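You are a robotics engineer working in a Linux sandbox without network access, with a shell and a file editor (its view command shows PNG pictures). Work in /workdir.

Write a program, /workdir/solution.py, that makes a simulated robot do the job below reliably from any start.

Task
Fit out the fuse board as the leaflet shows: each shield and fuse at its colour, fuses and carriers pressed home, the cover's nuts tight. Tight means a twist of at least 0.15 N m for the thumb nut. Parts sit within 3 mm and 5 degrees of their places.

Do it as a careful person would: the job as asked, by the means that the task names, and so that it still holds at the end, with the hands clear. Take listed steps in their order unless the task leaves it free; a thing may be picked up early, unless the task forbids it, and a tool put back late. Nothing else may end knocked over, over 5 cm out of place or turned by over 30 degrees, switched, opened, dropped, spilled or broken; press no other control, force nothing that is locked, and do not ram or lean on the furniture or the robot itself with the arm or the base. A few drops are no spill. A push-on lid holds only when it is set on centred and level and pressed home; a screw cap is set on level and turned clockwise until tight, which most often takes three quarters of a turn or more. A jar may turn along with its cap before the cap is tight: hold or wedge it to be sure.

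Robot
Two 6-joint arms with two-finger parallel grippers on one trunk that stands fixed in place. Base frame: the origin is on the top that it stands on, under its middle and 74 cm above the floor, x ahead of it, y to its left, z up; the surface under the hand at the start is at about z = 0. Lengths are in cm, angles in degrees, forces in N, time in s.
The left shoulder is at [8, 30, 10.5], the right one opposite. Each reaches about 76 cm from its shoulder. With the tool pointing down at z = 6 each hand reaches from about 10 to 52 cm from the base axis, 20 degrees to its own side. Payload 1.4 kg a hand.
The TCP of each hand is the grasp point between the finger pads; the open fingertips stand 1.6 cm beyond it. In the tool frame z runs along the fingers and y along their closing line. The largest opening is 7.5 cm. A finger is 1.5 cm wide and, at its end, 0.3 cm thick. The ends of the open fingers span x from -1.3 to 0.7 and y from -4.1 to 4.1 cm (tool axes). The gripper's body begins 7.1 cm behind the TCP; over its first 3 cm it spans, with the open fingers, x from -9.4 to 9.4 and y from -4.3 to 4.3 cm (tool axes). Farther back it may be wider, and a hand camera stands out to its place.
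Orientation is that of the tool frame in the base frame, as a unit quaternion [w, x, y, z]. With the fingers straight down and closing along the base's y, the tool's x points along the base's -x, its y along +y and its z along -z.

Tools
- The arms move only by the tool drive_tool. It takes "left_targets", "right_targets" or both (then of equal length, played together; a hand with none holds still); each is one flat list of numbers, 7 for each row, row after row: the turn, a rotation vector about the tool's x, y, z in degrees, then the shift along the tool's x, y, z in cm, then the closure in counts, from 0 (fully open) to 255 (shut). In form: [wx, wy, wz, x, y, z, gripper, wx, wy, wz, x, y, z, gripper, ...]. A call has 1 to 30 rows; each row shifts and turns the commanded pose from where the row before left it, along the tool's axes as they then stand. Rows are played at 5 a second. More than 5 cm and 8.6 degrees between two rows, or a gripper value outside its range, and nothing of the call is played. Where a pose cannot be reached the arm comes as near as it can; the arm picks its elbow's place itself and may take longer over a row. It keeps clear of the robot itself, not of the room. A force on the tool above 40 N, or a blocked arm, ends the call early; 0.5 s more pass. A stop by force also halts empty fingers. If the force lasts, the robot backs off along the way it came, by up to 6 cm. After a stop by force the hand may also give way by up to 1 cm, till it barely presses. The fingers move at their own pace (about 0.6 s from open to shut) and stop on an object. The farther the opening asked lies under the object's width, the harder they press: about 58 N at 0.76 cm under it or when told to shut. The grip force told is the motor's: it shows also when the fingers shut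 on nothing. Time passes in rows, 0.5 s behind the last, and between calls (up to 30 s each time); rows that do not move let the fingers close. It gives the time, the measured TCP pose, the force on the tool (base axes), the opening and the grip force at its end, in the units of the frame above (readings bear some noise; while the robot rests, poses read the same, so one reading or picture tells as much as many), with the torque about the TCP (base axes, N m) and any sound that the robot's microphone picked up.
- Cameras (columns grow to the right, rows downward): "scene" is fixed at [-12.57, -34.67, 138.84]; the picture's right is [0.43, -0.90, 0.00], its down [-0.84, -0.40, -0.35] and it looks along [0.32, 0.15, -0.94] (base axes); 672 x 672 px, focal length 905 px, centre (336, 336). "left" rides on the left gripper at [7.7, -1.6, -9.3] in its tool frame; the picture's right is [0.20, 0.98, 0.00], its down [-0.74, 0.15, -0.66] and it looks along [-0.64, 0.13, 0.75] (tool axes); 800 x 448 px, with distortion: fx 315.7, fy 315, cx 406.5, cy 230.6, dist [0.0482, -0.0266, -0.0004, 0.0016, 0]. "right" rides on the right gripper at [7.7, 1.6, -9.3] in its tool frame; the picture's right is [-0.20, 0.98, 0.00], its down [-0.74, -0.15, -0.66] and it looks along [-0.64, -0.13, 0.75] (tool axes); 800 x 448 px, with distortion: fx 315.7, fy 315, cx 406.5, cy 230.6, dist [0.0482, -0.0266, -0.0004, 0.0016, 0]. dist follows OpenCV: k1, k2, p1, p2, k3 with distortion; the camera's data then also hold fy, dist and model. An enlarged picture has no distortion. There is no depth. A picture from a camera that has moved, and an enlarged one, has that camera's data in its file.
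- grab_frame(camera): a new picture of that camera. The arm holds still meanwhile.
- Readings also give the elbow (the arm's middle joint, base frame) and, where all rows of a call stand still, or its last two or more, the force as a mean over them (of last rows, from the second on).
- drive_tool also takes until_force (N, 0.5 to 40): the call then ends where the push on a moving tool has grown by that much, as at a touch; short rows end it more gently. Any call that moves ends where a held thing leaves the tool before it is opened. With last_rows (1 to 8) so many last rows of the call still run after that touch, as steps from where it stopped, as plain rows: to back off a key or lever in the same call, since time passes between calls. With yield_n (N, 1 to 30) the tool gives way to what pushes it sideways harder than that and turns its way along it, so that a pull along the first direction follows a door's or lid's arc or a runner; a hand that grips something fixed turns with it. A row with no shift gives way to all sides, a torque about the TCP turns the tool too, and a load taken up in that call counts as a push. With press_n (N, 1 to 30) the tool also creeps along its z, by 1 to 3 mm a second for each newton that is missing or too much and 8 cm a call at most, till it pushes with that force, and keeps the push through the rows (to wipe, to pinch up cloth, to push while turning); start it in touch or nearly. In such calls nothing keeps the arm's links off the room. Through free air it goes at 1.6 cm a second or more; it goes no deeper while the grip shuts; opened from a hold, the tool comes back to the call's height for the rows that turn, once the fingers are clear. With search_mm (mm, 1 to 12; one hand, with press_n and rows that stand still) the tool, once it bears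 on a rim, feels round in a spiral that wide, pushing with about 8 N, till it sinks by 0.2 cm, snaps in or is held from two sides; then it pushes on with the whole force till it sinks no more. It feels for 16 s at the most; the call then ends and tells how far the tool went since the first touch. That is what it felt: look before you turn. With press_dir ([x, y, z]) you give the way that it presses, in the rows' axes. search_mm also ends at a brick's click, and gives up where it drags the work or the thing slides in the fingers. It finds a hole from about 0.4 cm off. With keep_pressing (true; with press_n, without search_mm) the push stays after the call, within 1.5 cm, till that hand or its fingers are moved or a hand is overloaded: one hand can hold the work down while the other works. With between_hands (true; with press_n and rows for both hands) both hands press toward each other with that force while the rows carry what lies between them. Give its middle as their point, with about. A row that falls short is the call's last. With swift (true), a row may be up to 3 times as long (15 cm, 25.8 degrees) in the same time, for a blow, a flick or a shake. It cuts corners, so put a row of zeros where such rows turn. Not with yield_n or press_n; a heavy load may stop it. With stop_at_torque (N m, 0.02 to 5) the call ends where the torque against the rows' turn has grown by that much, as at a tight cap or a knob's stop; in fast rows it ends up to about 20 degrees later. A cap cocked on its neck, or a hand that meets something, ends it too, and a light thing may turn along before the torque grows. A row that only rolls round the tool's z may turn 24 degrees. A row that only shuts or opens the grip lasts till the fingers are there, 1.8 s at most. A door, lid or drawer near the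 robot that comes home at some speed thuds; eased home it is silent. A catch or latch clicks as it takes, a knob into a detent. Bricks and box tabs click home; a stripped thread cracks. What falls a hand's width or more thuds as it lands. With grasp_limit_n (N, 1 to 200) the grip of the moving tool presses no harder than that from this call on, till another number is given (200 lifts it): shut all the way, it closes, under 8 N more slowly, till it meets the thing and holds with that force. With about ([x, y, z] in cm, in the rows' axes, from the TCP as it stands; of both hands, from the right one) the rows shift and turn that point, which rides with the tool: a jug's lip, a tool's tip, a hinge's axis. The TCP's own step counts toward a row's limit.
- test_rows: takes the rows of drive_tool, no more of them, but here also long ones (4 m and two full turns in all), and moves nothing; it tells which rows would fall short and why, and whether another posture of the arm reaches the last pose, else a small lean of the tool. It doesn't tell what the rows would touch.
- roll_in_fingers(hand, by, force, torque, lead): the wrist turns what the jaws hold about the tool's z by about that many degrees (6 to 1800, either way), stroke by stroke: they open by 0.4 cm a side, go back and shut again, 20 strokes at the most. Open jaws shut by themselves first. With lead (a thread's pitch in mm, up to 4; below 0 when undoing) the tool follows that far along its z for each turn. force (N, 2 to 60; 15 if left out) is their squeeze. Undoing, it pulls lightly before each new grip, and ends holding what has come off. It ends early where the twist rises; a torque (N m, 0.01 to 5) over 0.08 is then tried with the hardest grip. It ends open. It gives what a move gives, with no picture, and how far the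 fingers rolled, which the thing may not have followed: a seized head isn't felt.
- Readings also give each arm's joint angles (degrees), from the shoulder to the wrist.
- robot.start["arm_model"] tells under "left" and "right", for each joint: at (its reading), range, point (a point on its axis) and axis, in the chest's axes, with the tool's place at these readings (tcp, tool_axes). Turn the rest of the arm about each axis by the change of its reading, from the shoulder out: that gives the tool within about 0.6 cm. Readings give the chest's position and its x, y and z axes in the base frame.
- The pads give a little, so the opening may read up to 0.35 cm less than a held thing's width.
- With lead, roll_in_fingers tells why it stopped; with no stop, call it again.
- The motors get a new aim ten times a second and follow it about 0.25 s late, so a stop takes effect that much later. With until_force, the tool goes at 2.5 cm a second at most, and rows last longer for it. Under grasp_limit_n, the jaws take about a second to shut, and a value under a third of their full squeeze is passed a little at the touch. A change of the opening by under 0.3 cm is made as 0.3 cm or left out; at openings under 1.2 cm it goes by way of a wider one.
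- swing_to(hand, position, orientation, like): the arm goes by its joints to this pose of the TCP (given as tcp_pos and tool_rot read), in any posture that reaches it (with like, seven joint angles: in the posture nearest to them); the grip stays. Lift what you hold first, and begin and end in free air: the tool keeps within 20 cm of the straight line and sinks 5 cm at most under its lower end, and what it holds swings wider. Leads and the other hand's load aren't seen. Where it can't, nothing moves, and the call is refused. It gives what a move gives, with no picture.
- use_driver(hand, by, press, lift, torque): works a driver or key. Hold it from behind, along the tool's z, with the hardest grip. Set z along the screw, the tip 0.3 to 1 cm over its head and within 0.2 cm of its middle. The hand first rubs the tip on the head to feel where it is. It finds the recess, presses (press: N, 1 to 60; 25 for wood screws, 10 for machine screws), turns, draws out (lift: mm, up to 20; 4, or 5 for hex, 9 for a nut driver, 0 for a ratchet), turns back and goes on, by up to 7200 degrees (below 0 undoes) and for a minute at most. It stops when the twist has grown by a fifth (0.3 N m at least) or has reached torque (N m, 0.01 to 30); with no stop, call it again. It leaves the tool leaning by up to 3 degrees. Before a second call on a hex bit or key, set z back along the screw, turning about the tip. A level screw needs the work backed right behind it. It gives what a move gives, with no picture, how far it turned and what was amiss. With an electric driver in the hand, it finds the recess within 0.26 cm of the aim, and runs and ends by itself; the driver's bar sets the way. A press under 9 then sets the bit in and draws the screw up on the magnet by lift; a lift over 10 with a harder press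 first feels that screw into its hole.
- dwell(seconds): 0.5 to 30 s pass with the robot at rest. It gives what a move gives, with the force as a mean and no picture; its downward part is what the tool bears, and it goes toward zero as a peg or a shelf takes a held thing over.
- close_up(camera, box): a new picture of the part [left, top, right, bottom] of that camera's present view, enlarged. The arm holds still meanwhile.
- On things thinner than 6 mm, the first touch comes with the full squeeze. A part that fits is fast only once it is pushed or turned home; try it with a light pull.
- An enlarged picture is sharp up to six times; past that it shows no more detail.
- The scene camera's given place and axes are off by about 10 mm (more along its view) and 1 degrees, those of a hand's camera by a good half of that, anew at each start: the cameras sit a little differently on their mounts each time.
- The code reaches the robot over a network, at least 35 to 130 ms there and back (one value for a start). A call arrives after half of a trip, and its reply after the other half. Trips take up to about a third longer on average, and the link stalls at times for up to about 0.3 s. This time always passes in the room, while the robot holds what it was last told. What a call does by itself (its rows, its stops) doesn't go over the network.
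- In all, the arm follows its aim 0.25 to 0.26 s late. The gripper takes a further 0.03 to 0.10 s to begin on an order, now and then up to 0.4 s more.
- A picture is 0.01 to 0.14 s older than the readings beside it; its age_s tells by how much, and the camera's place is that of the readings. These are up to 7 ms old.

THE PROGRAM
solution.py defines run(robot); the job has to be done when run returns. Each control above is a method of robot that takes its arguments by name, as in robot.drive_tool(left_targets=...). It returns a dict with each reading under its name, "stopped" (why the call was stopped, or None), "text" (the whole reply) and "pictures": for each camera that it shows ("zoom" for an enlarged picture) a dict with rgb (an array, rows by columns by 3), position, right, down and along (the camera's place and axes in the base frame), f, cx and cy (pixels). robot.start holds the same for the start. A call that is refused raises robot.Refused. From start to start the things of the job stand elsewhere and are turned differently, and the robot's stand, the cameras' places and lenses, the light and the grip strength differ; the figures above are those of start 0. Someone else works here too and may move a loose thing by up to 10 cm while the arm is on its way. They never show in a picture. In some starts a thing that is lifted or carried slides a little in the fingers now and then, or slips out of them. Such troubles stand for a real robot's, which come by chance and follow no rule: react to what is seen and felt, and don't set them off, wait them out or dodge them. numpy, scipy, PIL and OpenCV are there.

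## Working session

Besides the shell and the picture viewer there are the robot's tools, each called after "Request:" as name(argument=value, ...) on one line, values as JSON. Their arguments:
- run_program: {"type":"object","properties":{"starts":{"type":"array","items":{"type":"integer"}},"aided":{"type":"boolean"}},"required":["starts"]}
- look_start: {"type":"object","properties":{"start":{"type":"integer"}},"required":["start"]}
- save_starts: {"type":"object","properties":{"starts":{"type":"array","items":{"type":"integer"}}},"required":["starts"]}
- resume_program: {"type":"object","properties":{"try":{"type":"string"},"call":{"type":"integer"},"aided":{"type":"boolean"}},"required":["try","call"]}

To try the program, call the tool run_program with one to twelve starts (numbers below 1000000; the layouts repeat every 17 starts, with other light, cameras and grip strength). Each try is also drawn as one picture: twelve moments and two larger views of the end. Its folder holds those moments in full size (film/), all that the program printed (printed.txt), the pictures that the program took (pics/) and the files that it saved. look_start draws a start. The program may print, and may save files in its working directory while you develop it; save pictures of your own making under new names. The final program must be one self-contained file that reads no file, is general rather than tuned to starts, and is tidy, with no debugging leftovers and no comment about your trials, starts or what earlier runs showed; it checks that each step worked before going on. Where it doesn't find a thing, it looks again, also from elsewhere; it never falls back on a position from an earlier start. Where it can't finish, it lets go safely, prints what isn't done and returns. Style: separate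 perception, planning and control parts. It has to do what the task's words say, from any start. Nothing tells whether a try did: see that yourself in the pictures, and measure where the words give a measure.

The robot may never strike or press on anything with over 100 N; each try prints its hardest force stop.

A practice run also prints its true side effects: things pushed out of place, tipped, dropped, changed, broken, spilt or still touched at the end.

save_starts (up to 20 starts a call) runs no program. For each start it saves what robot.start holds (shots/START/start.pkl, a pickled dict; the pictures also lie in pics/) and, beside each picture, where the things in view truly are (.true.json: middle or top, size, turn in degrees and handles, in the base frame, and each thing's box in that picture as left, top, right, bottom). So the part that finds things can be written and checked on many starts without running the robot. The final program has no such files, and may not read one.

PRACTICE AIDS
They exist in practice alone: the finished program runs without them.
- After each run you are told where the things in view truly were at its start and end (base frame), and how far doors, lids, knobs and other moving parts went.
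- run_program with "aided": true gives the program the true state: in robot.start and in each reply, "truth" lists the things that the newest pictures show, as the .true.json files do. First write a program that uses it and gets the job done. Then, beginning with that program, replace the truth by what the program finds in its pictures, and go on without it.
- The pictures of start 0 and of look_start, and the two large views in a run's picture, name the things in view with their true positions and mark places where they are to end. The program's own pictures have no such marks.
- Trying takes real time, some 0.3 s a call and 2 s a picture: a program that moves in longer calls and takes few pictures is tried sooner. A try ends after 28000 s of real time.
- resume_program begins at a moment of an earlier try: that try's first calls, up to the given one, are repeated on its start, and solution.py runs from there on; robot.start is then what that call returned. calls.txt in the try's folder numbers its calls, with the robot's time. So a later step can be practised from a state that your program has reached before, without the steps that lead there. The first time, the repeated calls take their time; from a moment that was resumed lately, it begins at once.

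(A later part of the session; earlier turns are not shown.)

View /workdir/v/a.png

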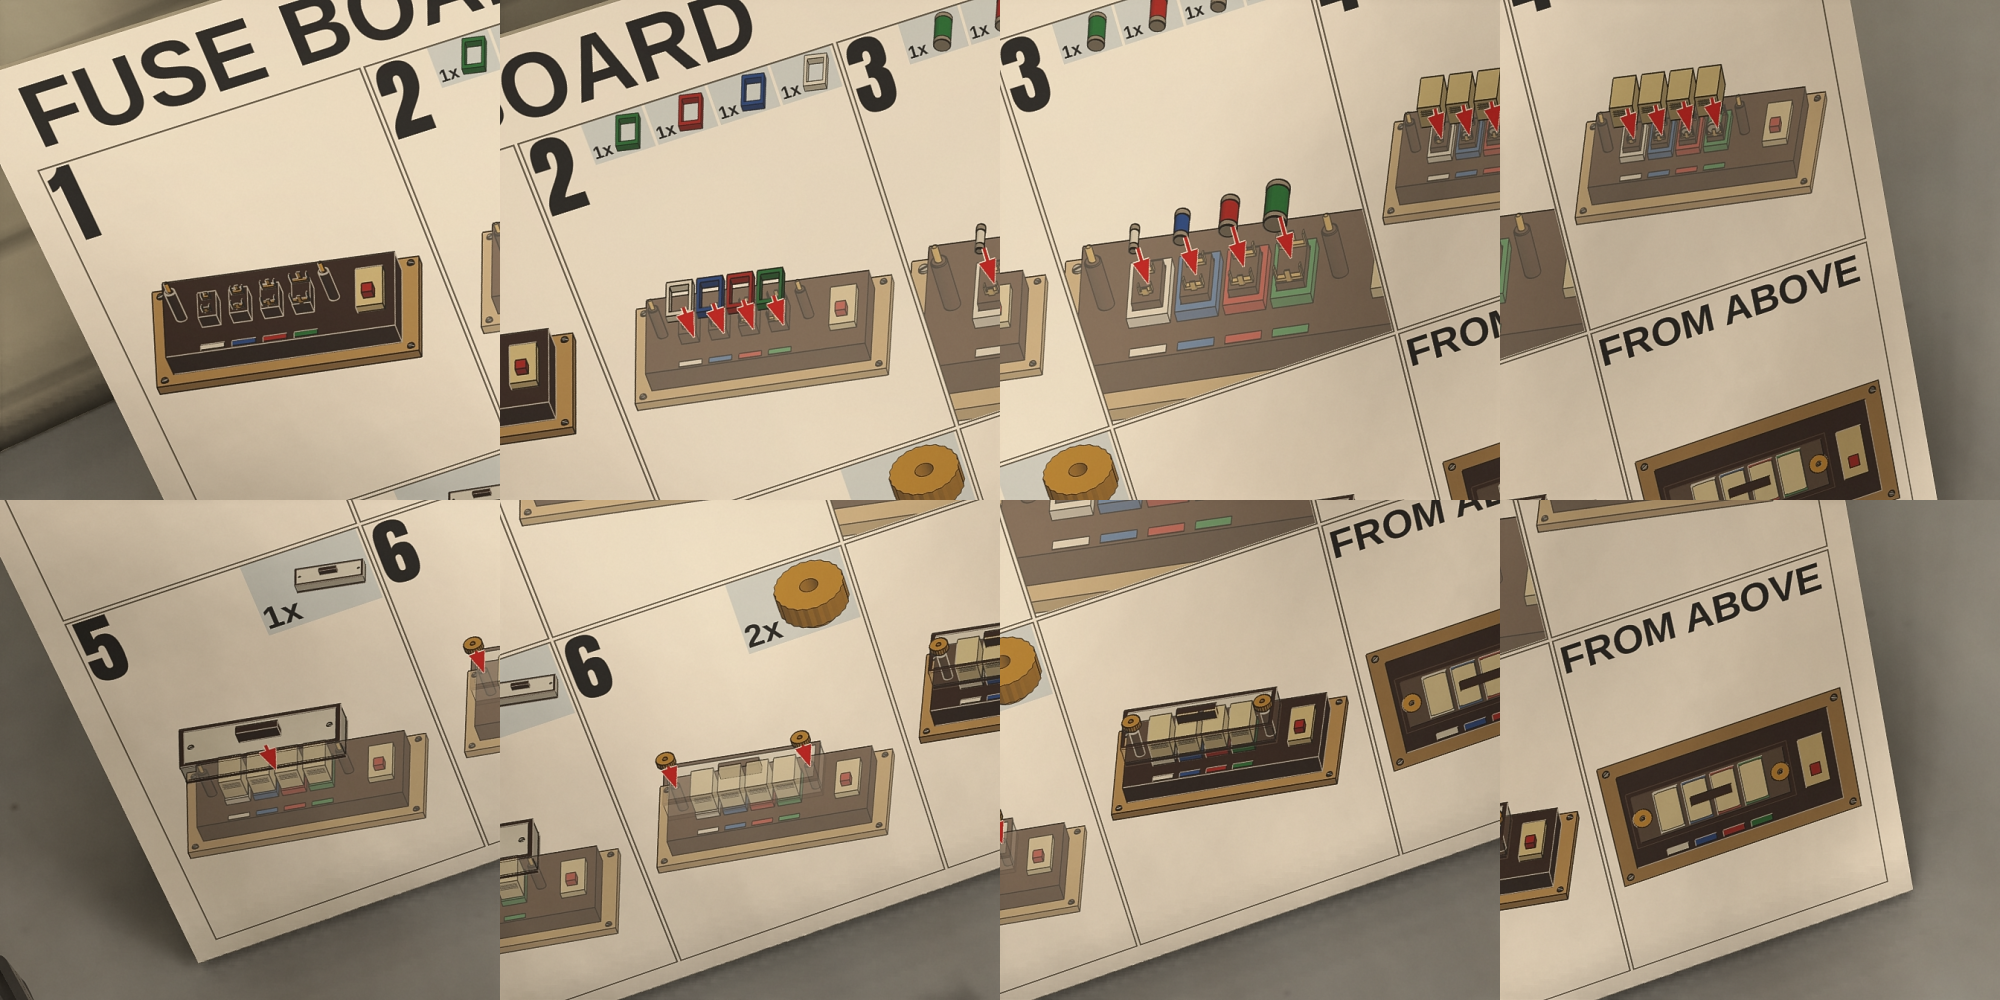

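View /workdir/v/b.png

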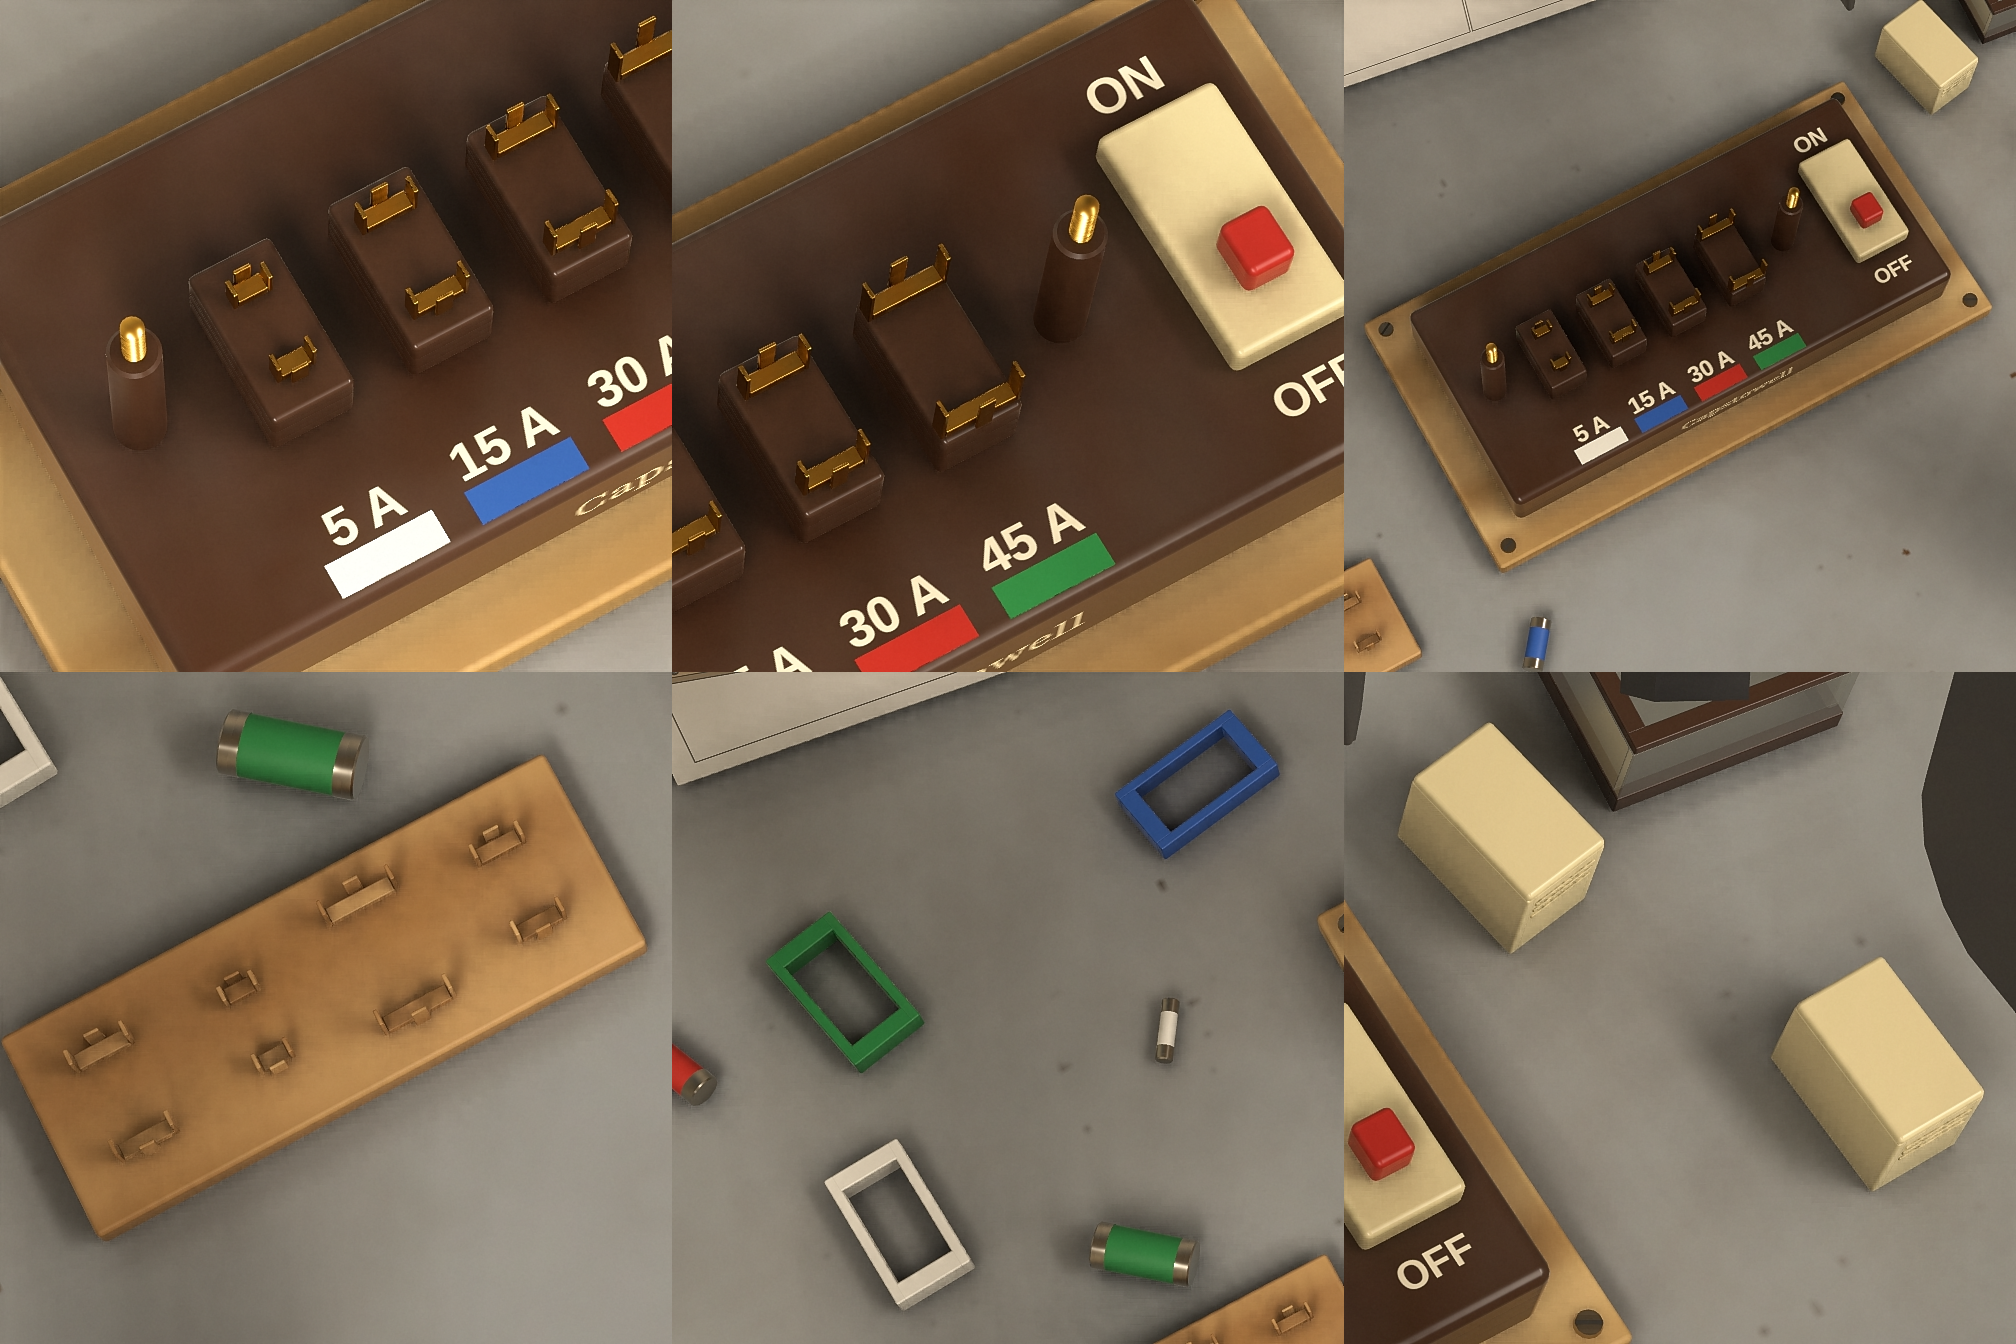

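```bash
cd /workdir; mkdir -p dev; cat > dev/kin0.py <<'EOF'
import numpy as np, pickle
from scipy.spatial.transform import Rotation as Rot
d=pickle.load(open('/workdir/shots/0/start.pkl','rb'))
np.set_printoptions(precision=3,suppress=True,linewidth=200)
for hand in ('left','right'):
    m=d['arm_model'][hand]
    # bring to zero config
    at=np.array(m['at']);P=np.array(m['point'])+[0,0,10.51];A=np.array(m['axis'])
    def fk(q):
        T=np.eye(4); pts=[];axs=[]
        for i in range(7):
            pts.append(T[:3,:3]@P[i]+T[:3,3]);axs.append(T[:3,:3]@A[i])
            if i==2: continue
            R=Rot.from_rotvec(A[i]/np.linalg.norm(A[i])*np.radians(q[i]-at[i])).as_matrix()
            M=np.eye(4);M[:3,:3]=R;M[:3,3]=P[i]-R@P[i]
            T=T@M
        E=np.eye(4);E[:3,:3]=np.array(m['tool_axes']).T;E[:3,3]=np.array(m['tcp'])+[0,0,10.51]
        return T@E,np.array(pts),np.array(axs)
    T,p,a=fk([0,0,0,90,90,90,0])
    print(T);print(p);print(a)
EOF
python3 dev/kin0.py
```

```text
[[-1.     0.    -0.    28.092]
 [ 0.     1.    -0.    30.001]
 [ 0.    -0.    -1.    18.879]
 [ 0.     0.     0.     1.   ]]
[[ 6.    30.     6.42 ]
 [ 8.    29.997 10.51 ]
 [ 8.    29.997 10.51 ]
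 [ 7.994 30.001 36.916]
 [32.493 30.002 42.913]
 [36.443 30.004 35.506]
 [32.497 29.998 31.98 ]]
[[ 0.  0. -1.]
 [ 0.  1.  0.]
 [ 0.  0.  0.]
 [ 0.  1. -0.]
 [ 0.  1. -0.]
 [ 1. -0. -0.]
 [ 0.  0.  1.]]
[[ -1.     -0.      0.     28.101]
 [ -0.      1.      0.    -29.996]
 [ -0.      0.     -1.     18.877]
 [  0.      0.      0.      1.   ]]
[[  6.    -30.      6.42 ]
 [  8.    -29.997  10.51 ]
 [  8.    -29.997  10.51 ]
 [  7.995 -29.995  36.914]
 [ 32.492 -29.995  42.912]
 [ 36.443 -29.997  35.51 ]
 [ 32.502 -29.996  31.977]]
[[ 0.  0.  1.]
 [-0.  1.  0.]
 [ 0.  0.  0.]
 [-0.  1.  0.]
 [-0.  1. -0.]
 [-1. -0. -0.]
 [ 0.  0. -1.]]
```

View /workdir/runs/002_start4/film.png

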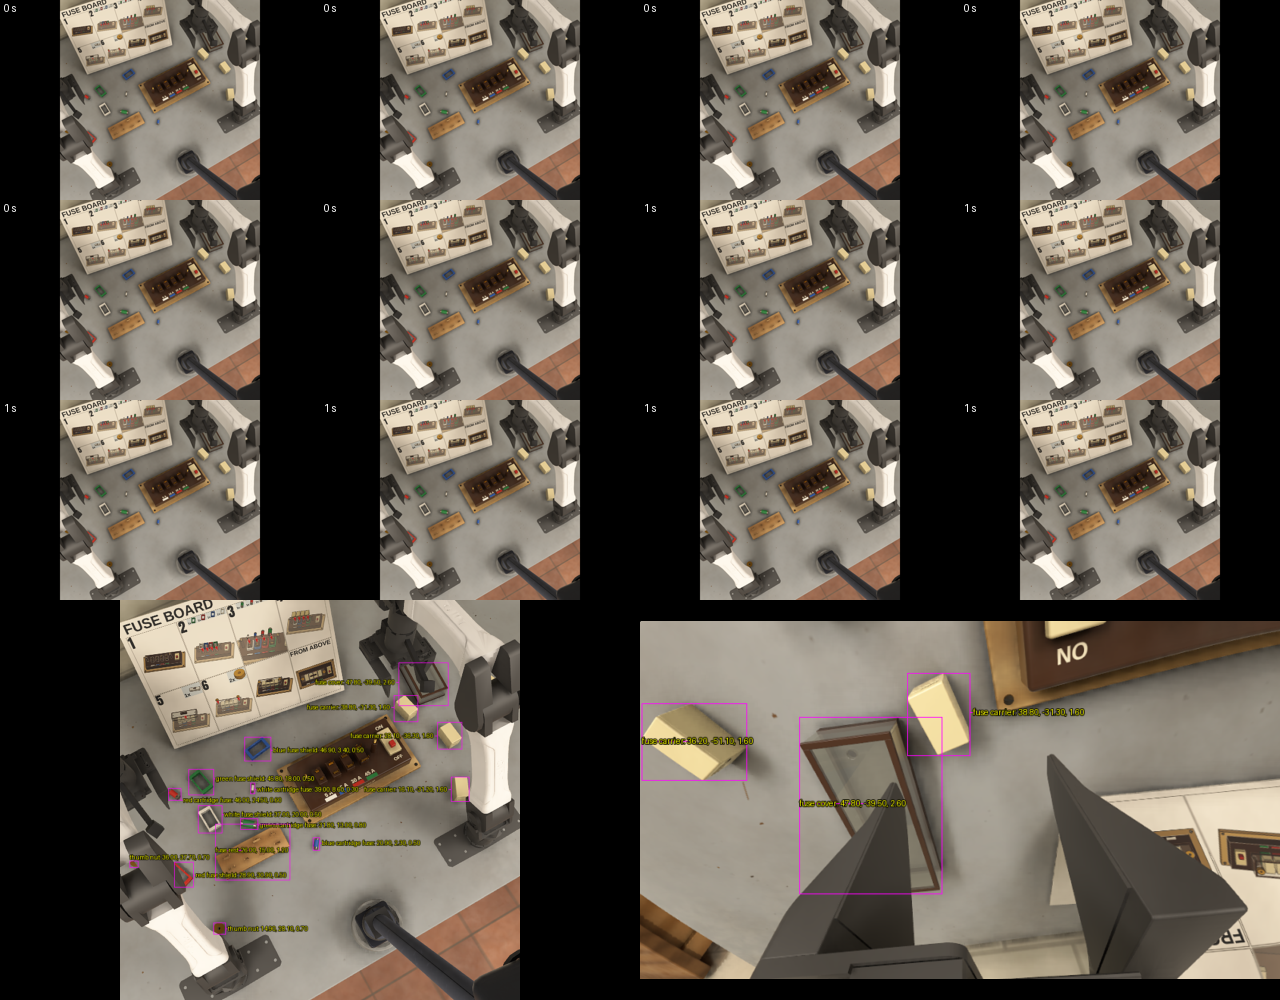

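```bash
cd /workdir; cat > solution.py <<'EOF'
import os, sys, time, pickle
import numpy as np
from scipy.spatial.transform import Rotation as Rot
np.set_printoptions(precision=2,suppress=True,linewidth=200)
def pose(r,h):
    T=np.eye(4); q=r[h+'_tool_rot']; T[:3,:3]=Rot.from_quat([q[1],q[2],q[3],q[0]]).as_matrix(); T[:3,3]=r[h+'_tcp_pos']; return T
def run(robot):
    print(os.getcwd(), os.path.exists('/workdir/dev/kin0.py'), os.cpu_count())
    h='right'
    def go(rows,**k):
        t=time.time()
        r=robot.drive_tool(right_targets=[float(x) for row in rows for x in row],**k)
        print(rows[0],len(rows),'->',r['clock'],r[h+'_tcp_pos'],r[h+'_tool_rot'],r[h+'_ft_force'],r[h+'_joint angles'],r[h+'_grip_width'],list(r.get('pictures',{})),round(time.time()-t,2))
        return r
    r=go([[0]*7]); print(r['text']); print(r.keys())
    for i in range(3): go([[0]*7])
    for i in range(10): go([[0,0,0,0,0.1,0,0]])
    for i in range(10): go([[0,0,0,0,-0.1,0,0]])
    for i in range(8): go([[0,0,0,0.1,0,0,0]])
    for i in range(8): go([[0,0,0,-0.1,0,0,0]])
    for i in range(8): go([[0,0,0,0,0,-0.1,0]])
    for i in range(8): go([[0,0,0,0,0,0.1,0]])
    for i in range(6): go([[0,0,0.5,0,0,0,0]])
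    for i in range(6): go([[0,0,-0.5,0,0,0,0]])
    print(robot.test_rows(right_targets=[0,0,60,10,0,0,0, 0,0,0,0,0,-30,0])['text'])
    t=time.time(); r=robot.grab_frame(camera='right'); print(r['text'],r.keys(),time.time()-t)
    t=time.time(); r=robot.close_up(camera='right',box=[300,100,500,250]); print(r['text'],{k:(v if k!='rgb' else v.shape) for k,v in r['pictures']['zoom'].items()},time.time()-t)
    t=time.time(); r=robot.close_up(camera='right',box=[0,0,800,448]); print(r['text'],{k:(v if k!='rgb' else v.shape) for k,v in r['pictures']['zoom'].items()},time.time()-t)
    t=time.time(); r=robot.close_up(camera='right',box=[300,0,400,300]); print(r['text'],{k:(v if k!='rgb' else v.shape) for k,v in r['pictures']['zoom'].items()},time.time()-t)
    t=time.time(); r=robot.close_up(camera='right',box=[200,50,600,274]); print(r['text'],{k:(v if k!='rgb' else v.shape) for k,v in r['pictures']['zoom'].items()},time.time()-t)
EOF
```

```text
(no output)
```

Request:
run_program(starts=[4])

```text
start 4: the program ran to its end; ended at 52 s after 74 calls; force stops 0; side effects: none; picture: runs/003_start4/film.png
truly, at the start (base frame, cm): white fuse shield middle [37.0, 20.0, 0.5], turned -86.0 degrees; blue fuse shield middle [46.9, 3.4, 0.5], turned 11.0 degrees; red fuse shield middle [28.9, 30.9, 0.5], turned 111.0 degrees; green fuse shield middle [45.8, 18.0, 0.5], turned 103.0 degrees; fuse cover middle [47.8, -39.5, 2.6], turned -6.0 degrees; white cartridge fuse middle [39.0, 8.6, 0.3], turned -123.0 degrees; blue cartridge fuse middle [20.9, 2.3, 0.5], turned 51.0 degrees; red cartridge fuse middle [46.0, 24.5, 0.6], turned 113.0 degrees; green cartridge fuse middle [31.8, 13.0, 0.8], turned 140.0 degrees; fuse carrier middle [38.8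, -31.3, 1.6], turned -80.0 degrees; fuse carrier middle [16.1, -31.2, 1.6], turned -117.0 degrees; fuse carrier middle [28.1, -36.3, 1.6], turned 92.0 degrees; fuse carrier middle [36.2, -51.1, 1.6], turned -69.0 degrees; thumb nut middle [36.0, 37.7, 0.7], turned -173.0 degrees; thumb nut middle [14.9, 28.1, 0.7], turned 17.0 degrees; fuse rest middle [26.0, 15.0, 1.2], turned -90.0 degrees
truly, at the end (base frame, cm): white fuse shield middle [37.0, 20.0, 0.5], turned -86.0 degrees; blue fuse shield middle [46.9, 3.4, 0.5], turned 11.0 degrees; red fuse shield middle [28.9, 30.9, 0.5], turned 111.0 degrees; green fuse shield middle [45.8, 18.0, 0.5], turned 103.0 degrees; fuse cover middle [47.8, -39.5, 2.6], turned -6.0 degrees; white cartridge fuse middle [39.0, 8.6, 0.3], turned -123.0 degrees; blue cartridge fuse middle [20.9, 2.3, 0.5], turned 51.0 degrees; red cartridge fuse middle [46.0, 24.5, 0.6], turned 113.0 degrees; green cartridge fuse middle [31.8, 13.0, 0.8], turned 140.0 degrees; fuse carrier middle [38.8, -31.3, 1.6], turned -80.0 degrees; fuse carrier middle [16.1, -31.2, 1.6], turned -117.0 degrees; fuse carrier middle [28.1, -36.3, 1.6], turned 92.0 degrees; fuse carrier middle [36.2, -51.1, 1.6], turned -69.0 degrees; thumb nut middle [36.0, 37.7, 0.7], turned -173.0 degrees; thumb nut middle [14.9, 28.1, 0.7], turned 17.0 degrees; fuse rest middle [26.0, 15.0, 1.2], turned -90.0 degrees
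2 [39.8, -29.49, 12.1] [-0.011, 0.023, 1.0, 0.003] [1.5, 0.2, 0.6] [0.3, 26.0, 0.0, 73.8, 81.5, 89.6, 2.9] 7.5 [] 0.23
[0, 0, -0.5, 0, 0, 0, 0] 1 -> 48.0 [39.75, -29.5, 12.05] [-0.012, 0.022, 1.0, 0.003] [-0.1, -0.6, -0.3] [0.3, 26.0, 0.0, 73.8, 81.6, 89.6, 2.8] 7.5 [] 0.21
[0, 0, -0.5, 0, 0, 0, 0] 1 -> 48.7 [39.73, -29.48, 12.05] [-0.013, 0.019, 1.0, 0.003] [-1.7, -0.9, -0.7] [0.3, 26.0, 0.0, 73.9, 81.6, 89.6, 2.5] 7.5 [] 0.42
[0, 0, -0.5, 0, 0, 0, 0] 1 -> 49.5 [39.74, -29.48, 12.04] [-0.013, 0.015, 1.0, 0.003] [-2.6, 0.0, -0.7] [0.4, 26.0, 0.0, 73.9, 81.6, 89.6, 2.1] 7.5 [] 0.25
[0, 0, -0.5, 0, 0, 0, 0] 1 -> 50.3 [39.76, -29.49, 12.05] [-0.012, 0.01, 1.0, 0.004] [0.7, 0.1, 0.6] [0.4, 26.0, 0.0, 73.8, 81.5, 89.6, 1.7] 7.5 [] 0.25
[0, 0, -0.5, 0, 0, 0, 0] 1 -> 51.0 [39.74, -29.53, 12.05] [-0.012, 0.005, 1.0, 0.004] [-1.1, -0.1, 0.1] [0.5, 26.0, 0.0, 73.8, 81.6, 89.6, 1.0] 7.5 [] 0.23
[0, 0, -0.5, 0, 0, 0, 0] 1 -> 51.8 [39.75, -29.57, 12.05] [-0.012, 0.003, 1.0, 0.003] [-1.0, -0.3, 0.3] [0.4, 26.0, 0.0, 73.8, 81.6, 89.6, 0.8] 7.5 [] 0.23
right hand would fall short: row 2 (row 2: joint 4 at its end (1 is at the shoulder); short by 24.8 cm and 0.0 degrees; no clear posture reaches the last pose from here)
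taken dict_keys(['stopped', 'text', 'taken', 'pictures']) 0.7799768447875977
3.00 times; it has an f, cx and cy of its own {'position': array([ 32.18, -27.97,  21.69]), 'right': array([0.21, 0.98, 0.  ]), 'down': array([ 0.75, -0.16,  0.64]), 'along': array([ 0.62, -0.13, -0.77]), 'f': 947.4, 'cx': 419.6, 'cy': 389.7, 'age_s': 0.118, 'rgb': (448, 800, 3)} 0.6046054363250732
0.96 times; it has an f, cx and cy of its own {'position': array([ 32.18, -27.97,  21.69]), 'right': array([0.21, 0.98, 0.  ]), 'down': array([ 0.75, -0.16,  0.64]), 'along': array([ 0.62, -0.13, -0.77]), 'f': 303.1, 'cx': 412.3, 'cy': 230.9, 'age_s': 0.134, 'rgb': (448, 800, 3)} 0.6520698070526123
1.51 times; it has an f, cx and cy of its own {'position': array([ 32.18, -27.97,  21.69]), 'right': array([0.21, 0.98, 0.  ]), 'down': array([ 0.75, -0.16,  0.64]), 'along': array([ 0.62, -0.13, -0.77]), 'f': 477.4, 'cx': 484.9, 'cy': 342.9, 'age_s': 0.117, 'rgb': (448, 800, 3)} 0.7442147731781006
2.02 times; it has an f, cx and cy of its own {'position': array([ 32.18, -27.97,  21.69]), 'right': array([0.21, 0.98, 0.  ]), 'down': array([ 0.75, -0.16,  0.64]), 'along': array([ 0.62, -0.13, -0.77]), 'f': 637.0, 'cx': 413.7, 'cy': 360.2, 'age_s': 0.121, 'rgb': (448, 800, 3)} 0.5921564102172852
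```

```bash
cd /workdir; cat $(ls -d runs/* | tail -1)/printed.txt | cut -c1-330
```

```text
/workdir/runs/003_start4 True 2
[0, 0, 0, 0, 0, 0, 0] 1 -> 0.8 [39.85, -29.57, 12.03] [-0.011, -0.001, 1.0, 0.003] [0.5, -0.5, 0.1] [0.5, 26.2, 0.0, 73.6, 81.6, 89.6, 0.4] 7.5 [] 0.26
clock: 0.8
left_tcp_pos: [39.8, 29.58, 11.42]
left_tool_rot: [-0.005, 0.0, 1.0, -0.004]
left_ft_force: [-0.1, 0.4, -0.3]
left_mean force: [-0.06, 0.04, -0.1]
left_wrist_torque: [-0.03, -0.01, 0.0]
left_grip_width: 7.5
left_finger_force: 0.0
left_joint angles: [0.5, 25.2, 0.0, 76.3, 79.1, 89.6, 0.5]
left_elbow: [19.2, 29.91, 34.41]
right_tcp_pos: [39.85, -29.57, 12.03]
right_tool_rot: [-0.011, -0.001, 1.0, 0.003]
right_ft_force: [0.5, -0.5, 0.1]
right_mean force: [0.14, 0.12, 0.08]
right_wrist_torque: [0.02, 0.0, 0.0]
right_grip_width: 7.5
right_finger_force: 0.0
right_joint angles: [0.5, 26.2, 0.0, 73.6, 81.6, 89.6, 0.4]
right_elbow: [19.71, -29.91, 34.2]
right joints allow a turn about the tool's z of: [120.0, -120.0]
chest position: [-0.0, 0.02, 10.5]
chest axes: [[1.0, 0.0, 0.0], [0.0, 1.0, 0.0], [0.0, 0.0, 1.0]]
dict_keys(['stopped', 'text', 'clock', 'left_tcp_pos', 'left_tool_rot', 'left_ft_force', 'left_mean force', 'left_wrist_torque', 'left_grip_width', 'left_finger_force', 'left_joint angles', 'left_elbow', 'right_tcp_pos', 'right_tool_rot', 'right_ft_force', 'right_mean force', 'right_wrist_torque', 'right_grip_width', 'right_fing
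[0, 0, 0, 0, 0, 0, 0] 1 -> 1.6 [39.85, -29.57, 12.03] [-0.011, -0.001, 1.0, 0.003] [0.4, 0.5, -1.0] [0.5, 26.2, 0.0, 73.6, 81.6, 89.6, 0.4] 7.5 [] 0.27
[0, 0, 0, 0, 0, 0, 0] 1 -> 2.3 [39.85, -29.57, 12.03] [-0.011, -0.001, 1.0, 0.003] [0.1, 0.4, -0.3] [0.5, 26.2, 0.0, 73.6, 81.6, 89.6, 0.4] 7.5 [] 0.23
[0, 0, 0, 0, 0, 0, 0] 1 -> 3.0 [39.85, -29.57, 12.03] [-0.011, -0.001, 1.0, 0.003] [-0.2, 0.6, -0.1] [0.5, 26.2, 0.0, 73.6, 81.6, 89.6, 0.4] 7.5 [] 0.29
[0, 0, 0, 0, 0.1, 0, 0] 1 -> 3.8 [39.86, -29.48, 12.0] [-0.012, -0.002, 1.0, 0.003] [-0.6, 0.3, 0.1] [0.6, 26.2, 0.0, 73.6, 81.6, 89.6, 0.4] 7.5 [] 0.29
[0, 0, 0, 0, 0.1, 0, 0] 1 -> 4.6 [39.86, -29.44, 12.01] [-0.011, -0.002, 1.0, 0.003] [-0.9, -0.2, -0.3] [0.7, 26.2, 0.0, 73.6, 81.6, 89.6, 0.4] 7.5 [] 0.28
[0, 0, 0, 0, 0.1, 0, 0] 1 -> 5.4 [39.86, -29.4, 11.99] [-0.012, -0.002, 1.0, 0.003] [-1.9, -0.7, -0.9] [0.7, 26.2, 0.0, 73.6, 81.6, 89.6, 0.6] 7.5 [] 0.25
[0, 0, 0, 0, 0.1, 0, 0] 1 -> 6.1 [39.86, -29.31, 12.01] [-0.011, -0.001, 1.0, 0.003] [-1.0, -0.2, 0.2] [0.9, 26.2, 0.0, 73.5, 81.6, 89.6, 0.7] 7.5 [] 0.45
[0, 0, 0, 0, 0.1, 0, 0] 1 -> 6.9 [39.85, -29.22, 12.02] [-0.011, -0.001, 1.0, 0.003] [-0.9, -0.3, 0.4] [1.0, 26.2, 0.0, 73.5, 81.6, 89.6, 0.8] 7.5 [] 0.31
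[0, 0, 0, 0, 0.1, 0, 0] 1 -> 7.6 [39.87, -29.16, 12.04] [-0.011, -0.002, 1.0, 0.003] [-0.3, -0.3, 0.0] [1.1, 26.2, 0.0, 73.5, 81.6, 89.6, 1.0] 7.5 [] 0.24
[0, 0, 0, 0, 0.1, 0, 0] 1 -> 8.4 [39.86, -29.06, 12.04] [-0.011, -0.002, 1.0, 0.003] [-0.1, 0.2, -0.5] [1.2, 26.2, 0.0, 73.5, 81.6, 89.6, 1.1] 7.5 [] 0.24
[0, 0, 0, 0, 0.1, 0, 0] 1 -> 9.1 [39.85, -28.93, 12.03] [-0.011, -0.002, 1.0, 0.003] [-0.5, -1.1, -0.6] [1.4, 26.2, 0.0, 73.5, 81.6, 89.6, 1.3] 7.5 [] 0.25
[0, 0, 0, 0, 0.1, 0, 0] 1 -> 9.9 [39.86, -28.84, 12.02] [-0.011, -0.002, 1.0, 0.003] [0.0, -0.6, -0.3] [1.6, 26.2, 0.0, 73.5, 81.6, 89.6, 1.4] 7.5 [] 0.25
[0, 0, 0, 0, 0.1, 0, 0] 1 -> 10.6 [39.85, -28.75, 12.05] [-0.011, -0.002, 1.0, 0.003] [-0.2, -0.6, 0.3] [1.7, 26.2, 0.0, 73.5, 81.6, 89.6, 1.5] 7.5 [] 0.24
[0, 0, 0, 0, -0.1, 0, 0] 1 -> 11.4 [39.85, -28.75, 12.05] [-0.011, -0.002, 1.0, 0.003] [-0.6, 0.0, -0.1] [1.7, 26.2, 0.0, 73.5, 81.6, 89.6, 1.5] 7.5 [] 0.41
[0, 0, 0, 0, -0.1, 0, 0] 1 -> 12.2 [39.85, -28.79, 12.05] [-0.011, -0.001, 1.0, 0.003] [0.1, -0.6, -0.3] [1.6, 26.2, 0.0, 73.5, 81.6, 89.6, 1.5] 7.5 [] 0.24
[0, 0, 0, 0, -0.1, 0, 0] 1 -> 12.9 [39.86, -28.87, 12.04] [-0.011, -0.001, 1.0, 0.003] [0.0, 0.0, 0.3] [1.5, 26.2, 0.0, 73.5, 81.6, 89.6, 1.5] 7.5 [] 0.26
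[0, 0, 0, 0, -0.1, 0, 0] 1 -> 13.7 [39.85, -28.95, 12.01] [-0.011, 0.0, 1.0, 0.003] [-0.4, -0.3, -0.4] [1.4, 26.2, 0.0, 73.5, 81.6, 89.6, 1.4] 7.5 [] 0.28
[0, 0, 0, 0, -0.1, 0, 0] 1 -> 14.4 [39.86, -28.98, 12.02] [-0.011, 0.0, 1.0, 0.003] [-1.2, -0.2, 0.0] [1.4, 26.2, 0.0, 73.5, 81.6, 89.6, 1.3] 7.5 [] 0.25
[0, 0, 0, 0, -0.1, 0, 0] 1 -> 15.2 [39.86, -28.99, 12.02] [-0.011, 0.0, 1.0, 0.003] [-0.7, 0.7, -0.3] [1.4, 26.2, 0.0, 73.5, 81.6, 89.6, 1.3] 7.5 [] 0.23
[0, 0, 0, 0, -0.1, 0, 0] 1 -> 15.9 [39.87, -29.1, 12.03] [-0.011, -0.001, 1.0, 0.003] [-1.1, 0.8, 0.8] [1.2, 26.2, 0.0, 73.5, 81.6, 89.6, 1.2] 7.5 [] 0.24
[0, 0, 0, 0, -0.1, 0, 0] 1 -> 16.7 [39.86, -29.16, 12.04] [-0.011, -0.001, 1.0, 0.003] [-1.0, 0.3, 0.0] [1.1, 26.2, 0.0, 73.5, 81.6, 89.6, 1.0] 7.5 [] 0.41
[0, 0, 0, 0, -0.1, 0, 0] 1 -> 17.4 [39.86, -29.28, 12.03] [-0.011, 0.0, 1.0, 0.003] [1.3, 0.4, 0.1] [0.9, 26.2, 0.0, 73.5, 81.6, 89.6, 0.9] 7.5 [] 0.24
[0, 0, 0, 0, -0.1, 0, 0] 1 -> 18.2 [39.86, -29.39, 12.04] [-0.011, 0.0, 1.0, 0.003] [-0.4, -0.1, -0.5] [0.8, 26.2, 0.0, 73.5, 81.6, 89.6, 0.7] 7.5 [] 0.23
[0, 0, 0, 0.1, 0, 0, 0] 1 -> 19.1 [39.87, -29.44, 12.05] [-0.011, 0.0, 1.0, 0.003] [-0.1, 0.1, -0.1] [0.7, 26.2, 0.0, 73.5, 81.6, 89.6, 0.6] 7.5 [] 0.24
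[0, 0, 0, 0.1, 0, 0, 0] 1 -> 19.9 [39.78, -29.43, 11.98] [-0.013, 0.0, 1.0, 0.004] [1.6, 0.2, 1.3] [0.7, 26.2, 0.0, 73.7, 81.6, 89.6, 0.7] 7.5 [] 0.23
[0, 0, 0, 0.1, 0, 0, 0] 1 -> 20.7 [39.65, -29.42, 11.87] [-0.016, 0.0, 1.0, 0.003] [1.8, -0.3, 0.7] [0.7, 26.2, 0.0, 74.0, 81.6, 89.6, 0.7] 7.5 [] 0.22
[0, 0, 0, 0.1, 0, 0, 0] 1 -> 21.4 [39.57, -29.44, 11.82] [-0.017, 0.0, 1.0, 0.003] [2.4, 0.1, 1.0] [0.7, 26.2, 0.0, 74.3, 81.6, 89.6, 0.6] 7.5 [] 0.24
[0, 0, 0, 0.1, 0, 0, 0] 1 -> 22.2 [39.41, -29.42, 11.73] [-0.018, 0.0, 1.0, 0.004] [3.3, 0.0, 1.4] [0.7, 25.8, 0.0, 75.0, 81.3, 89.6, 0.6] 7.5 [] 0.37
[0, 0, 0, 0.1, 0, 0, 0] 1 -> 22.9 [39.31, -29.47, 11.72] [-0.018, 0.0, 1.0, 0.004] [2.6, 0.5, 1.0] [0.6, 25.6, 0.0, 75.3, 81.3, 89.6, 0.6] 7.5 [] 0.22
[0, 0, 0, 0.1, 0, 0, 0] 1 -> 23.7 [39.19, -29.48, 11.75] [-0.018, 0.0, 1.0, 0.004] [2.6, 0.6, -0.6] [0.6, 25.3, 0.0, 75.6, 81.2, 89.6, 0.6] 7.5 [] 0.24
[0, 0, 0, 0.1, 0, 0, 0] 1 -> 24.4 [39.11, -29.47, 11.73] [-0.017, 0.0, 1.0, 0.003] [3.0, -0.1, 0.4] [0.6, 25.0, 0.0, 76.1, 80.9, 89.6, 0.6] 7.5 [] 0.24
[0, 0, 0, -0.1, 0, 0, 0] 1 -> 25.2 [39.1, -29.47, 11.72] [-0.018, 0.0, 1.0, 0.004] [1.0, -0.8, -0.1] [0.6, 25.1, 0.0, 76.1, 80.9, 89.6, 0.6] 7.5 [] 0.22
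[0, 0, 0, -0.1, 0, 0, 0] 1 -> 25.9 [39.1, -29.48, 11.71] [-0.018, 0.0, 1.0, 0.004] [-0.9, -0.4, -0.3] [0.6, 25.1, 0.0, 76.1, 80.9, 89.6, 0.6] 7.5 [] 0.23
[0, 0, 0, -0.1, 0, 0, 0] 1 -> 26.7 [39.17, -29.47, 11.79] [-0.017, 0.0, 1.0, 0.004] [-1.4, -0.1, -0.6] [0.6, 25.1, 0.0, 75.9, 80.9, 89.6, 0.6] 7.5 [] 0.23
[0, 0, 0, -0.1, 0, 0, 0] 1 -> 27.4 [39.3, -29.47, 11.87] [-0.014, 0.0, 1.0, 0.003] [-1.3, 0.4, -1.7] [0.6, 25.1, 0.0, 75.6, 80.9, 89.6, 0.6] 7.5 [] 0.38
[0, 0, 0, -0.1, 0, 0, 0] 1 -> 28.2 [39.46, -29.46, 12.04] [-0.01, -0.001, 1.0, 0.003] [-2.8, -0.2, -1.9] [0.6, 25.1, 0.0, 75.2, 81.0, 89.6, 0.6] 7.5 [] 0.22
[0, 0, 0, -0.1, 0, 0, 0] 1 -> 28.9 [39.59, -29.46, 12.17] [-0.009, 0.0, 1.0, 0.004] [-2.4, 0.6, -0.9] [0.6, 25.1, 0.0, 74.8, 81.1, 89.6, 0.6] 7.5 [] 0.23
[0, 0, 0, -0.1, 0, 0, 0] 1 -> 29.7 [39.72, -29.48, 12.18] [-0.008, 0.0, 1.0, 0.004] [-2.8, 0.1, -1.4] [0.6, 25.4, 0.0, 74.3, 81.3, 89.6, 0.6] 7.5 [] 0.24
[0, 0, 0, -0.1, 0, 0, 0] 1 -> 30.4 [39.81, -29.48, 12.11] [-0.009, 0.0, 1.0, 0.004] [-2.2, 0.2, -0.7] [0.6, 25.7, 0.0, 74.1, 81.2, 89.6, 0.6] 7.5 [] 0.23
[0, 0, 0, 0, 0, -0.1, 0] 1 -> 31.2 [39.8, -29.46, 12.26] [-0.008, -0.001, 1.0, 0.004] [-2.8, 0.0, -0.9] [0.7, 25.7, 0.0, 73.7, 81.5, 89.6, 0.6] 7.5 [] 0.23
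[0, 0, 0, 0, 0, -0.1, 0] 1 -> 32.0 [39.77, -29.49, 12.27] [-0.009, 0.0, 1.0, 0.004] [-2.9, 0.7, -1.1] [0.6, 25.7, 0.0, 73.7, 81.6, 89.6, 0.6] 7.5 [] 0.26
[0, 0, 0, 0, 0, -0.1, 0] 1 -> 32.8 [39.76, -29.49, 12.34] [-0.009, 0.0, 1.0, 0.004] [-2.7, -0.1, -0.9] [0.6, 25.7, 0.0, 73.5, 81.8, 89.6, 0.6] 7.5 [] 0.44
[0, 0, 0, 0, 0, -0.1, 0] 1 -> 33.5 [39.76, -29.44, 12.48] [-0.009, -0.001, 1.0, 0.004] [-3.9, -0.1, -1.3] [0.7, 25.7, 0.0, 73.2, 82.1, 89.6, 0.6] 7.5 [] 0.24
[0, 0, 0, 0, 0, -0.1, 0] 1 -> 34.3 [39.75, -29.48, 12.57] [-0.009, 0.0, 1.0, 0.004] [-1.8, 0.0, -1.4] [0.6, 25.7, 0.0, 73.0, 82.3, 89.6, 0.6] 7.5 [] 0.24
[0, 0, 0, 0, 0, -0.1, 0] 1 -> 35.1 [39.73, -29.48, 12.76] [-0.009, 0.0, 1.0, 0.004] [-2.9, -0.3, -1.6] [0.6, 25.7, 0.0, 72.5, 82.7, 89.6, 0.6] 7.5 [] 0.27
[0, 0, 0, 0, 0, -0.1, 0] 1 -> 35.8 [39.72, -29.48, 12.89] [-0.009, 0.0, 1.0, 0.004] [-3.0, 0.8, -1.5] [0.6, 25.7, 0.0, 72.3, 83.0, 89.6, 0.6] 7.5 [] 0.25
[0, 0, 0, 0, 0, -0.1, 0] 1 -> 36.6 [39.83, -29.51, 13.02] [-0.008, 0.0, 1.0, 0.004] [-0.7, 0.4, -0.5] [0.6, 25.9, 0.0, 71.6, 83.4, 89.6, 0.6] 7.5 [] 0.23
[0, 0, 0, 0, 0, 0.1, 0] 1 -> 37.3 [39.88, -29.47, 13.0] [-0.007, -0.001, 1.0, 0.003] [0.8, -0.5, 1.7] [0.6, 26.0, 0.0, 71.6, 83.3, 89.6, 0.6] 7.5 [] 0.3
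[0, 0, 0, 0, 0, 0.1, 0] 1 -> 38.2 [39.87, -29.48, 13.0] [-0.008, 0.0, 1.0, 0.003] [-0.5, 0.5, 0.7] [0.6, 26.0, 0.0, 71.6, 83.3, 89.6, 0.6] 7.5 [] 0.49
[0, 0, 0, 0, 0, 0.1, 0] 1 -> 39.0 [39.88, -29.48, 12.91] [-0.008, 0.0, 1.0, 0.003] [-0.1, -0.1, 0.9] [0.6, 26.0, 0.0, 71.8, 83.1, 89.6, 0.6] 7.5 [] 0.3
[0, 0, 0, 0, 0, 0.1, 0] 1 -> 39.7 [39.8, -29.48, 12.76] [-0.01, 0.0, 1.0, 0.003] [1.1, 0.1, 0.8] [0.6, 26.0, 0.0, 72.2, 82.9, 89.6, 0.6] 7.5 [] 0.28
[0, 0, 0, 0, 0, 0.1, 0] 1 -> 40.5 [39.75, -29.45, 12.53] [-0.011, -0.001, 1.0, 0.004] [-1.0, 0.3, 0.1] [0.6, 26.0, 0.0, 72.7, 82.6, 89.6, 0.6] 7.5 [] 0.29
[0, 0, 0, 0, 0, 0.1, 0] 1 -> 41.2 [39.83, -29.46, 12.47] [-0.01, -0.001, 1.0, 0.004] [0.8, 0.8, 1.4] [0.6, 26.0, 0.0, 72.8, 82.3, 89.6, 0.6] 7.5 [] 0.28
[0, 0, 0, 0, 0, 0.1, 0] 1 -> 42.0 [39.82, -29.51, 12.35] [-0.01, 0.0, 1.0, 0.004] [-0.2, 0.7, 1.0] [0.6, 26.0, 0.0, 73.1, 82.0, 89.6, 0.6] 7.5 [] 0.28
[0, 0, 0, 0, 0, 0.1, 0] 1 -> 42.7 [39.87, -29.46, 12.29] [-0.009, 0.0, 1.0, 0.004] [1.6, -0.1, 1.3] [0.6, 26.0, 0.0, 73.3, 81.8, 89.6, 0.6] 7.5 [] 0.28
[0, 0, 0.5, 0, 0, 0, 0] 1 -> 43.5 [39.81, -29.47, 12.13] [-0.011, 0.002, 1.0, 0.004] [1.1, 0.0, 1.1] [0.6, 26.0, 0.0, 73.7, 81.5, 89.6, 0.8] 7.5 [] 0.44
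[0, 0, 0.5, 0, 0, 0, 0] 1 -> 44.2 [39.78, -29.45, 12.11] [-0.011, 0.003, 1.0, 0.004] [-1.3, 0.3, -0.7] [0.6, 26.0, 0.0, 73.7, 81.6, 89.6, 0.9] 7.5 [] 0.23
[0, 0, 0.5, 0, 0, 0, 0] 1 -> 45.0 [39.78, -29.52, 12.13] [-0.011, 0.008, 1.0, 0.004] [-0.5, -0.2, -1.0] [0.4, 26.0, 0.0, 73.7, 81.6, 89.6, 1.4] 7.5 [] 0.21
[0, 0, 0.5, 0, 0, 0, 0] 1 -> 45.7 [39.77, -29.51, 12.14] [-0.011, 0.013, 1.0, 0.004] [-0.2, 1.0, -1.5] [0.4, 26.0, 0.0, 73.7, 81.6, 89.6, 1.8] 7.5 [] 0.22
[0, 0, 0.5, 0, 0, 0, 0] 1 -> 46.5 [39.81, -29.54, 12.11] [-0.011, 0.018, 1.0, 0.004] [-0.1, 0.1, -0.7] [0.3, 26.0, 0.0, 73.7, 81.6, 89.6, 2.3] 7.5 [] 0.23
[0, 0, 0.5, 0, 0, 0, 0] 1 -> 47.2 [39.8, -29.49, 12.1] [-0.011, 0.023, 1.0, 0.003] [1.5, 0.2, 0.6] [0.3, 26.0, 0.0, 73.8, 81.5, 89.6, 2.9] 7.5 [] 0.23
[0, 0, -0.5, 0, 0, 0, 0] 1 -> 48.0 [39.75, -29.5, 12.05] [-0.012, 0.022, 1.0, 0.003] [-0.1, -0.6, -0.3] [0.3, 26.0, 0.0, 73.8, 81.6, 89.6, 2.8] 7.5 [] 0.21
[0, 0, -0.5, 0, 0, 0, 0] 1 -> 48.7 [39.73, -29.48, 12.05] [-0.013, 0.019, 1.0, 0.003] [-1.7, -0.9, -0.7] [0.3, 26.0, 0.0, 73.9, 81.6, 89.6, 2.5] 7.5 [] 0.42
[0, 0, -0.5, 0, 0, 0, 0] 1 -> 49.5 [39.74, -29.48, 12.04] [-0.013, 0.015, 1.0, 0.003] [-2.6, 0.0, -0.7] [0.4, 26.0, 0.0, 73.9, 81.6, 89.6, 2.1] 7.5 [] 0.25
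[0, 0, -0.5, 0, 0, 0, 0] 1 -> 50.3 [39.76, -29.49, 12.05] [-0.012, 0.01, 1.0, 0.004] [0.7, 0.1, 0.6] [0.4, 26.0, 0.0, 73.8, 81.5, 89.6, 1.7] 7.5 [] 0.25
[0, 0, -0.5, 0, 0, 0, 0] 1 -> 51.0 [39.74, -29.53, 12.05] [-0.012, 0.005, 1.0, 0.004] [-1.1, -0.1, 0.1] [0.5, 26.0, 0.0, 73.8, 81.6, 89.6, 1.0] 7.5 [] 0.23
[0, 0, -0.5, 0, 0, 0, 0] 1 -> 51.8 [39.75, -29.57, 12.05] [-0.012, 0.003, 1.0, 0.003] [-1.0, -0.3, 0.3] [0.4, 26.0, 0.0, 73.8, 81.6, 89.6, 0.8] 7.5 [] 0.23
right hand would fall short: row 2 (row 2: joint 4 at its end (1 is at the shoulder); short by 24.8 cm and 0.0 degrees; no clear posture reaches the last pose from here)
taken dict_keys(['stopped', 'text', 'taken', 'pictures']) 0.7799768447875977
3.00 times; it has an f, cx and cy of its own {'position': array([ 32.18, -27.97,  21.69]), 'right': array([0.21, 0.98, 0.  ]), 'down': array([ 0.75, -0.16,  0.64]), 'along': array([ 0.62, -0.13, -0.77]), 'f': 947.4, 'cx': 419.6, 'cy': 389.7, 'age_s': 0.118, 'rgb': (448, 800, 3)} 0.6046054363250732
0.96 times; it has an f, cx and cy of its own {'position': array([ 32.18, -27.97,  21.69]), 'right': array([0.21, 0.98, 0.  ]), 'down': array([ 0.75, -0.16,  0.64]), 'along': array([ 0.62, -0.13, -0.77]), 'f': 303.1, 'cx': 412.3, 'cy': 230.9, 'age_s': 0.134, 'rgb': (448, 800, 3)} 0.6520698070526123
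1.51 times; it has an f, cx and cy of its own {'position': array([ 32.18, -27.97,  21.69]), 'right': array([0.21, 0.98, 0.  ]), 'down': array([ 0.75, -0.16,  0.64]), 'along': array([ 0.62, -0.13, -0.77]), 'f': 477.4, 'cx': 484.9, 'cy': 342.9, 'age_s': 0.117, 'rgb': (448, 800, 3)} 0.7442147731781006
2.02 times; it has an f, cx and cy of its own {'position': array([ 32.18, -27.97,  21.69]), 'right': array([0.21, 0.98, 0.  ]), 'down': array([ 0.75, -0.16,  0.64]), 'along': array([ 0.62, -0.13, -0.77]), 'f': 637.0, 'cx': 413.7, 'cy': 360.2, 'age_s': 0.121, 'rgb': (448, 800, 3)} 0.5921564102172852
```

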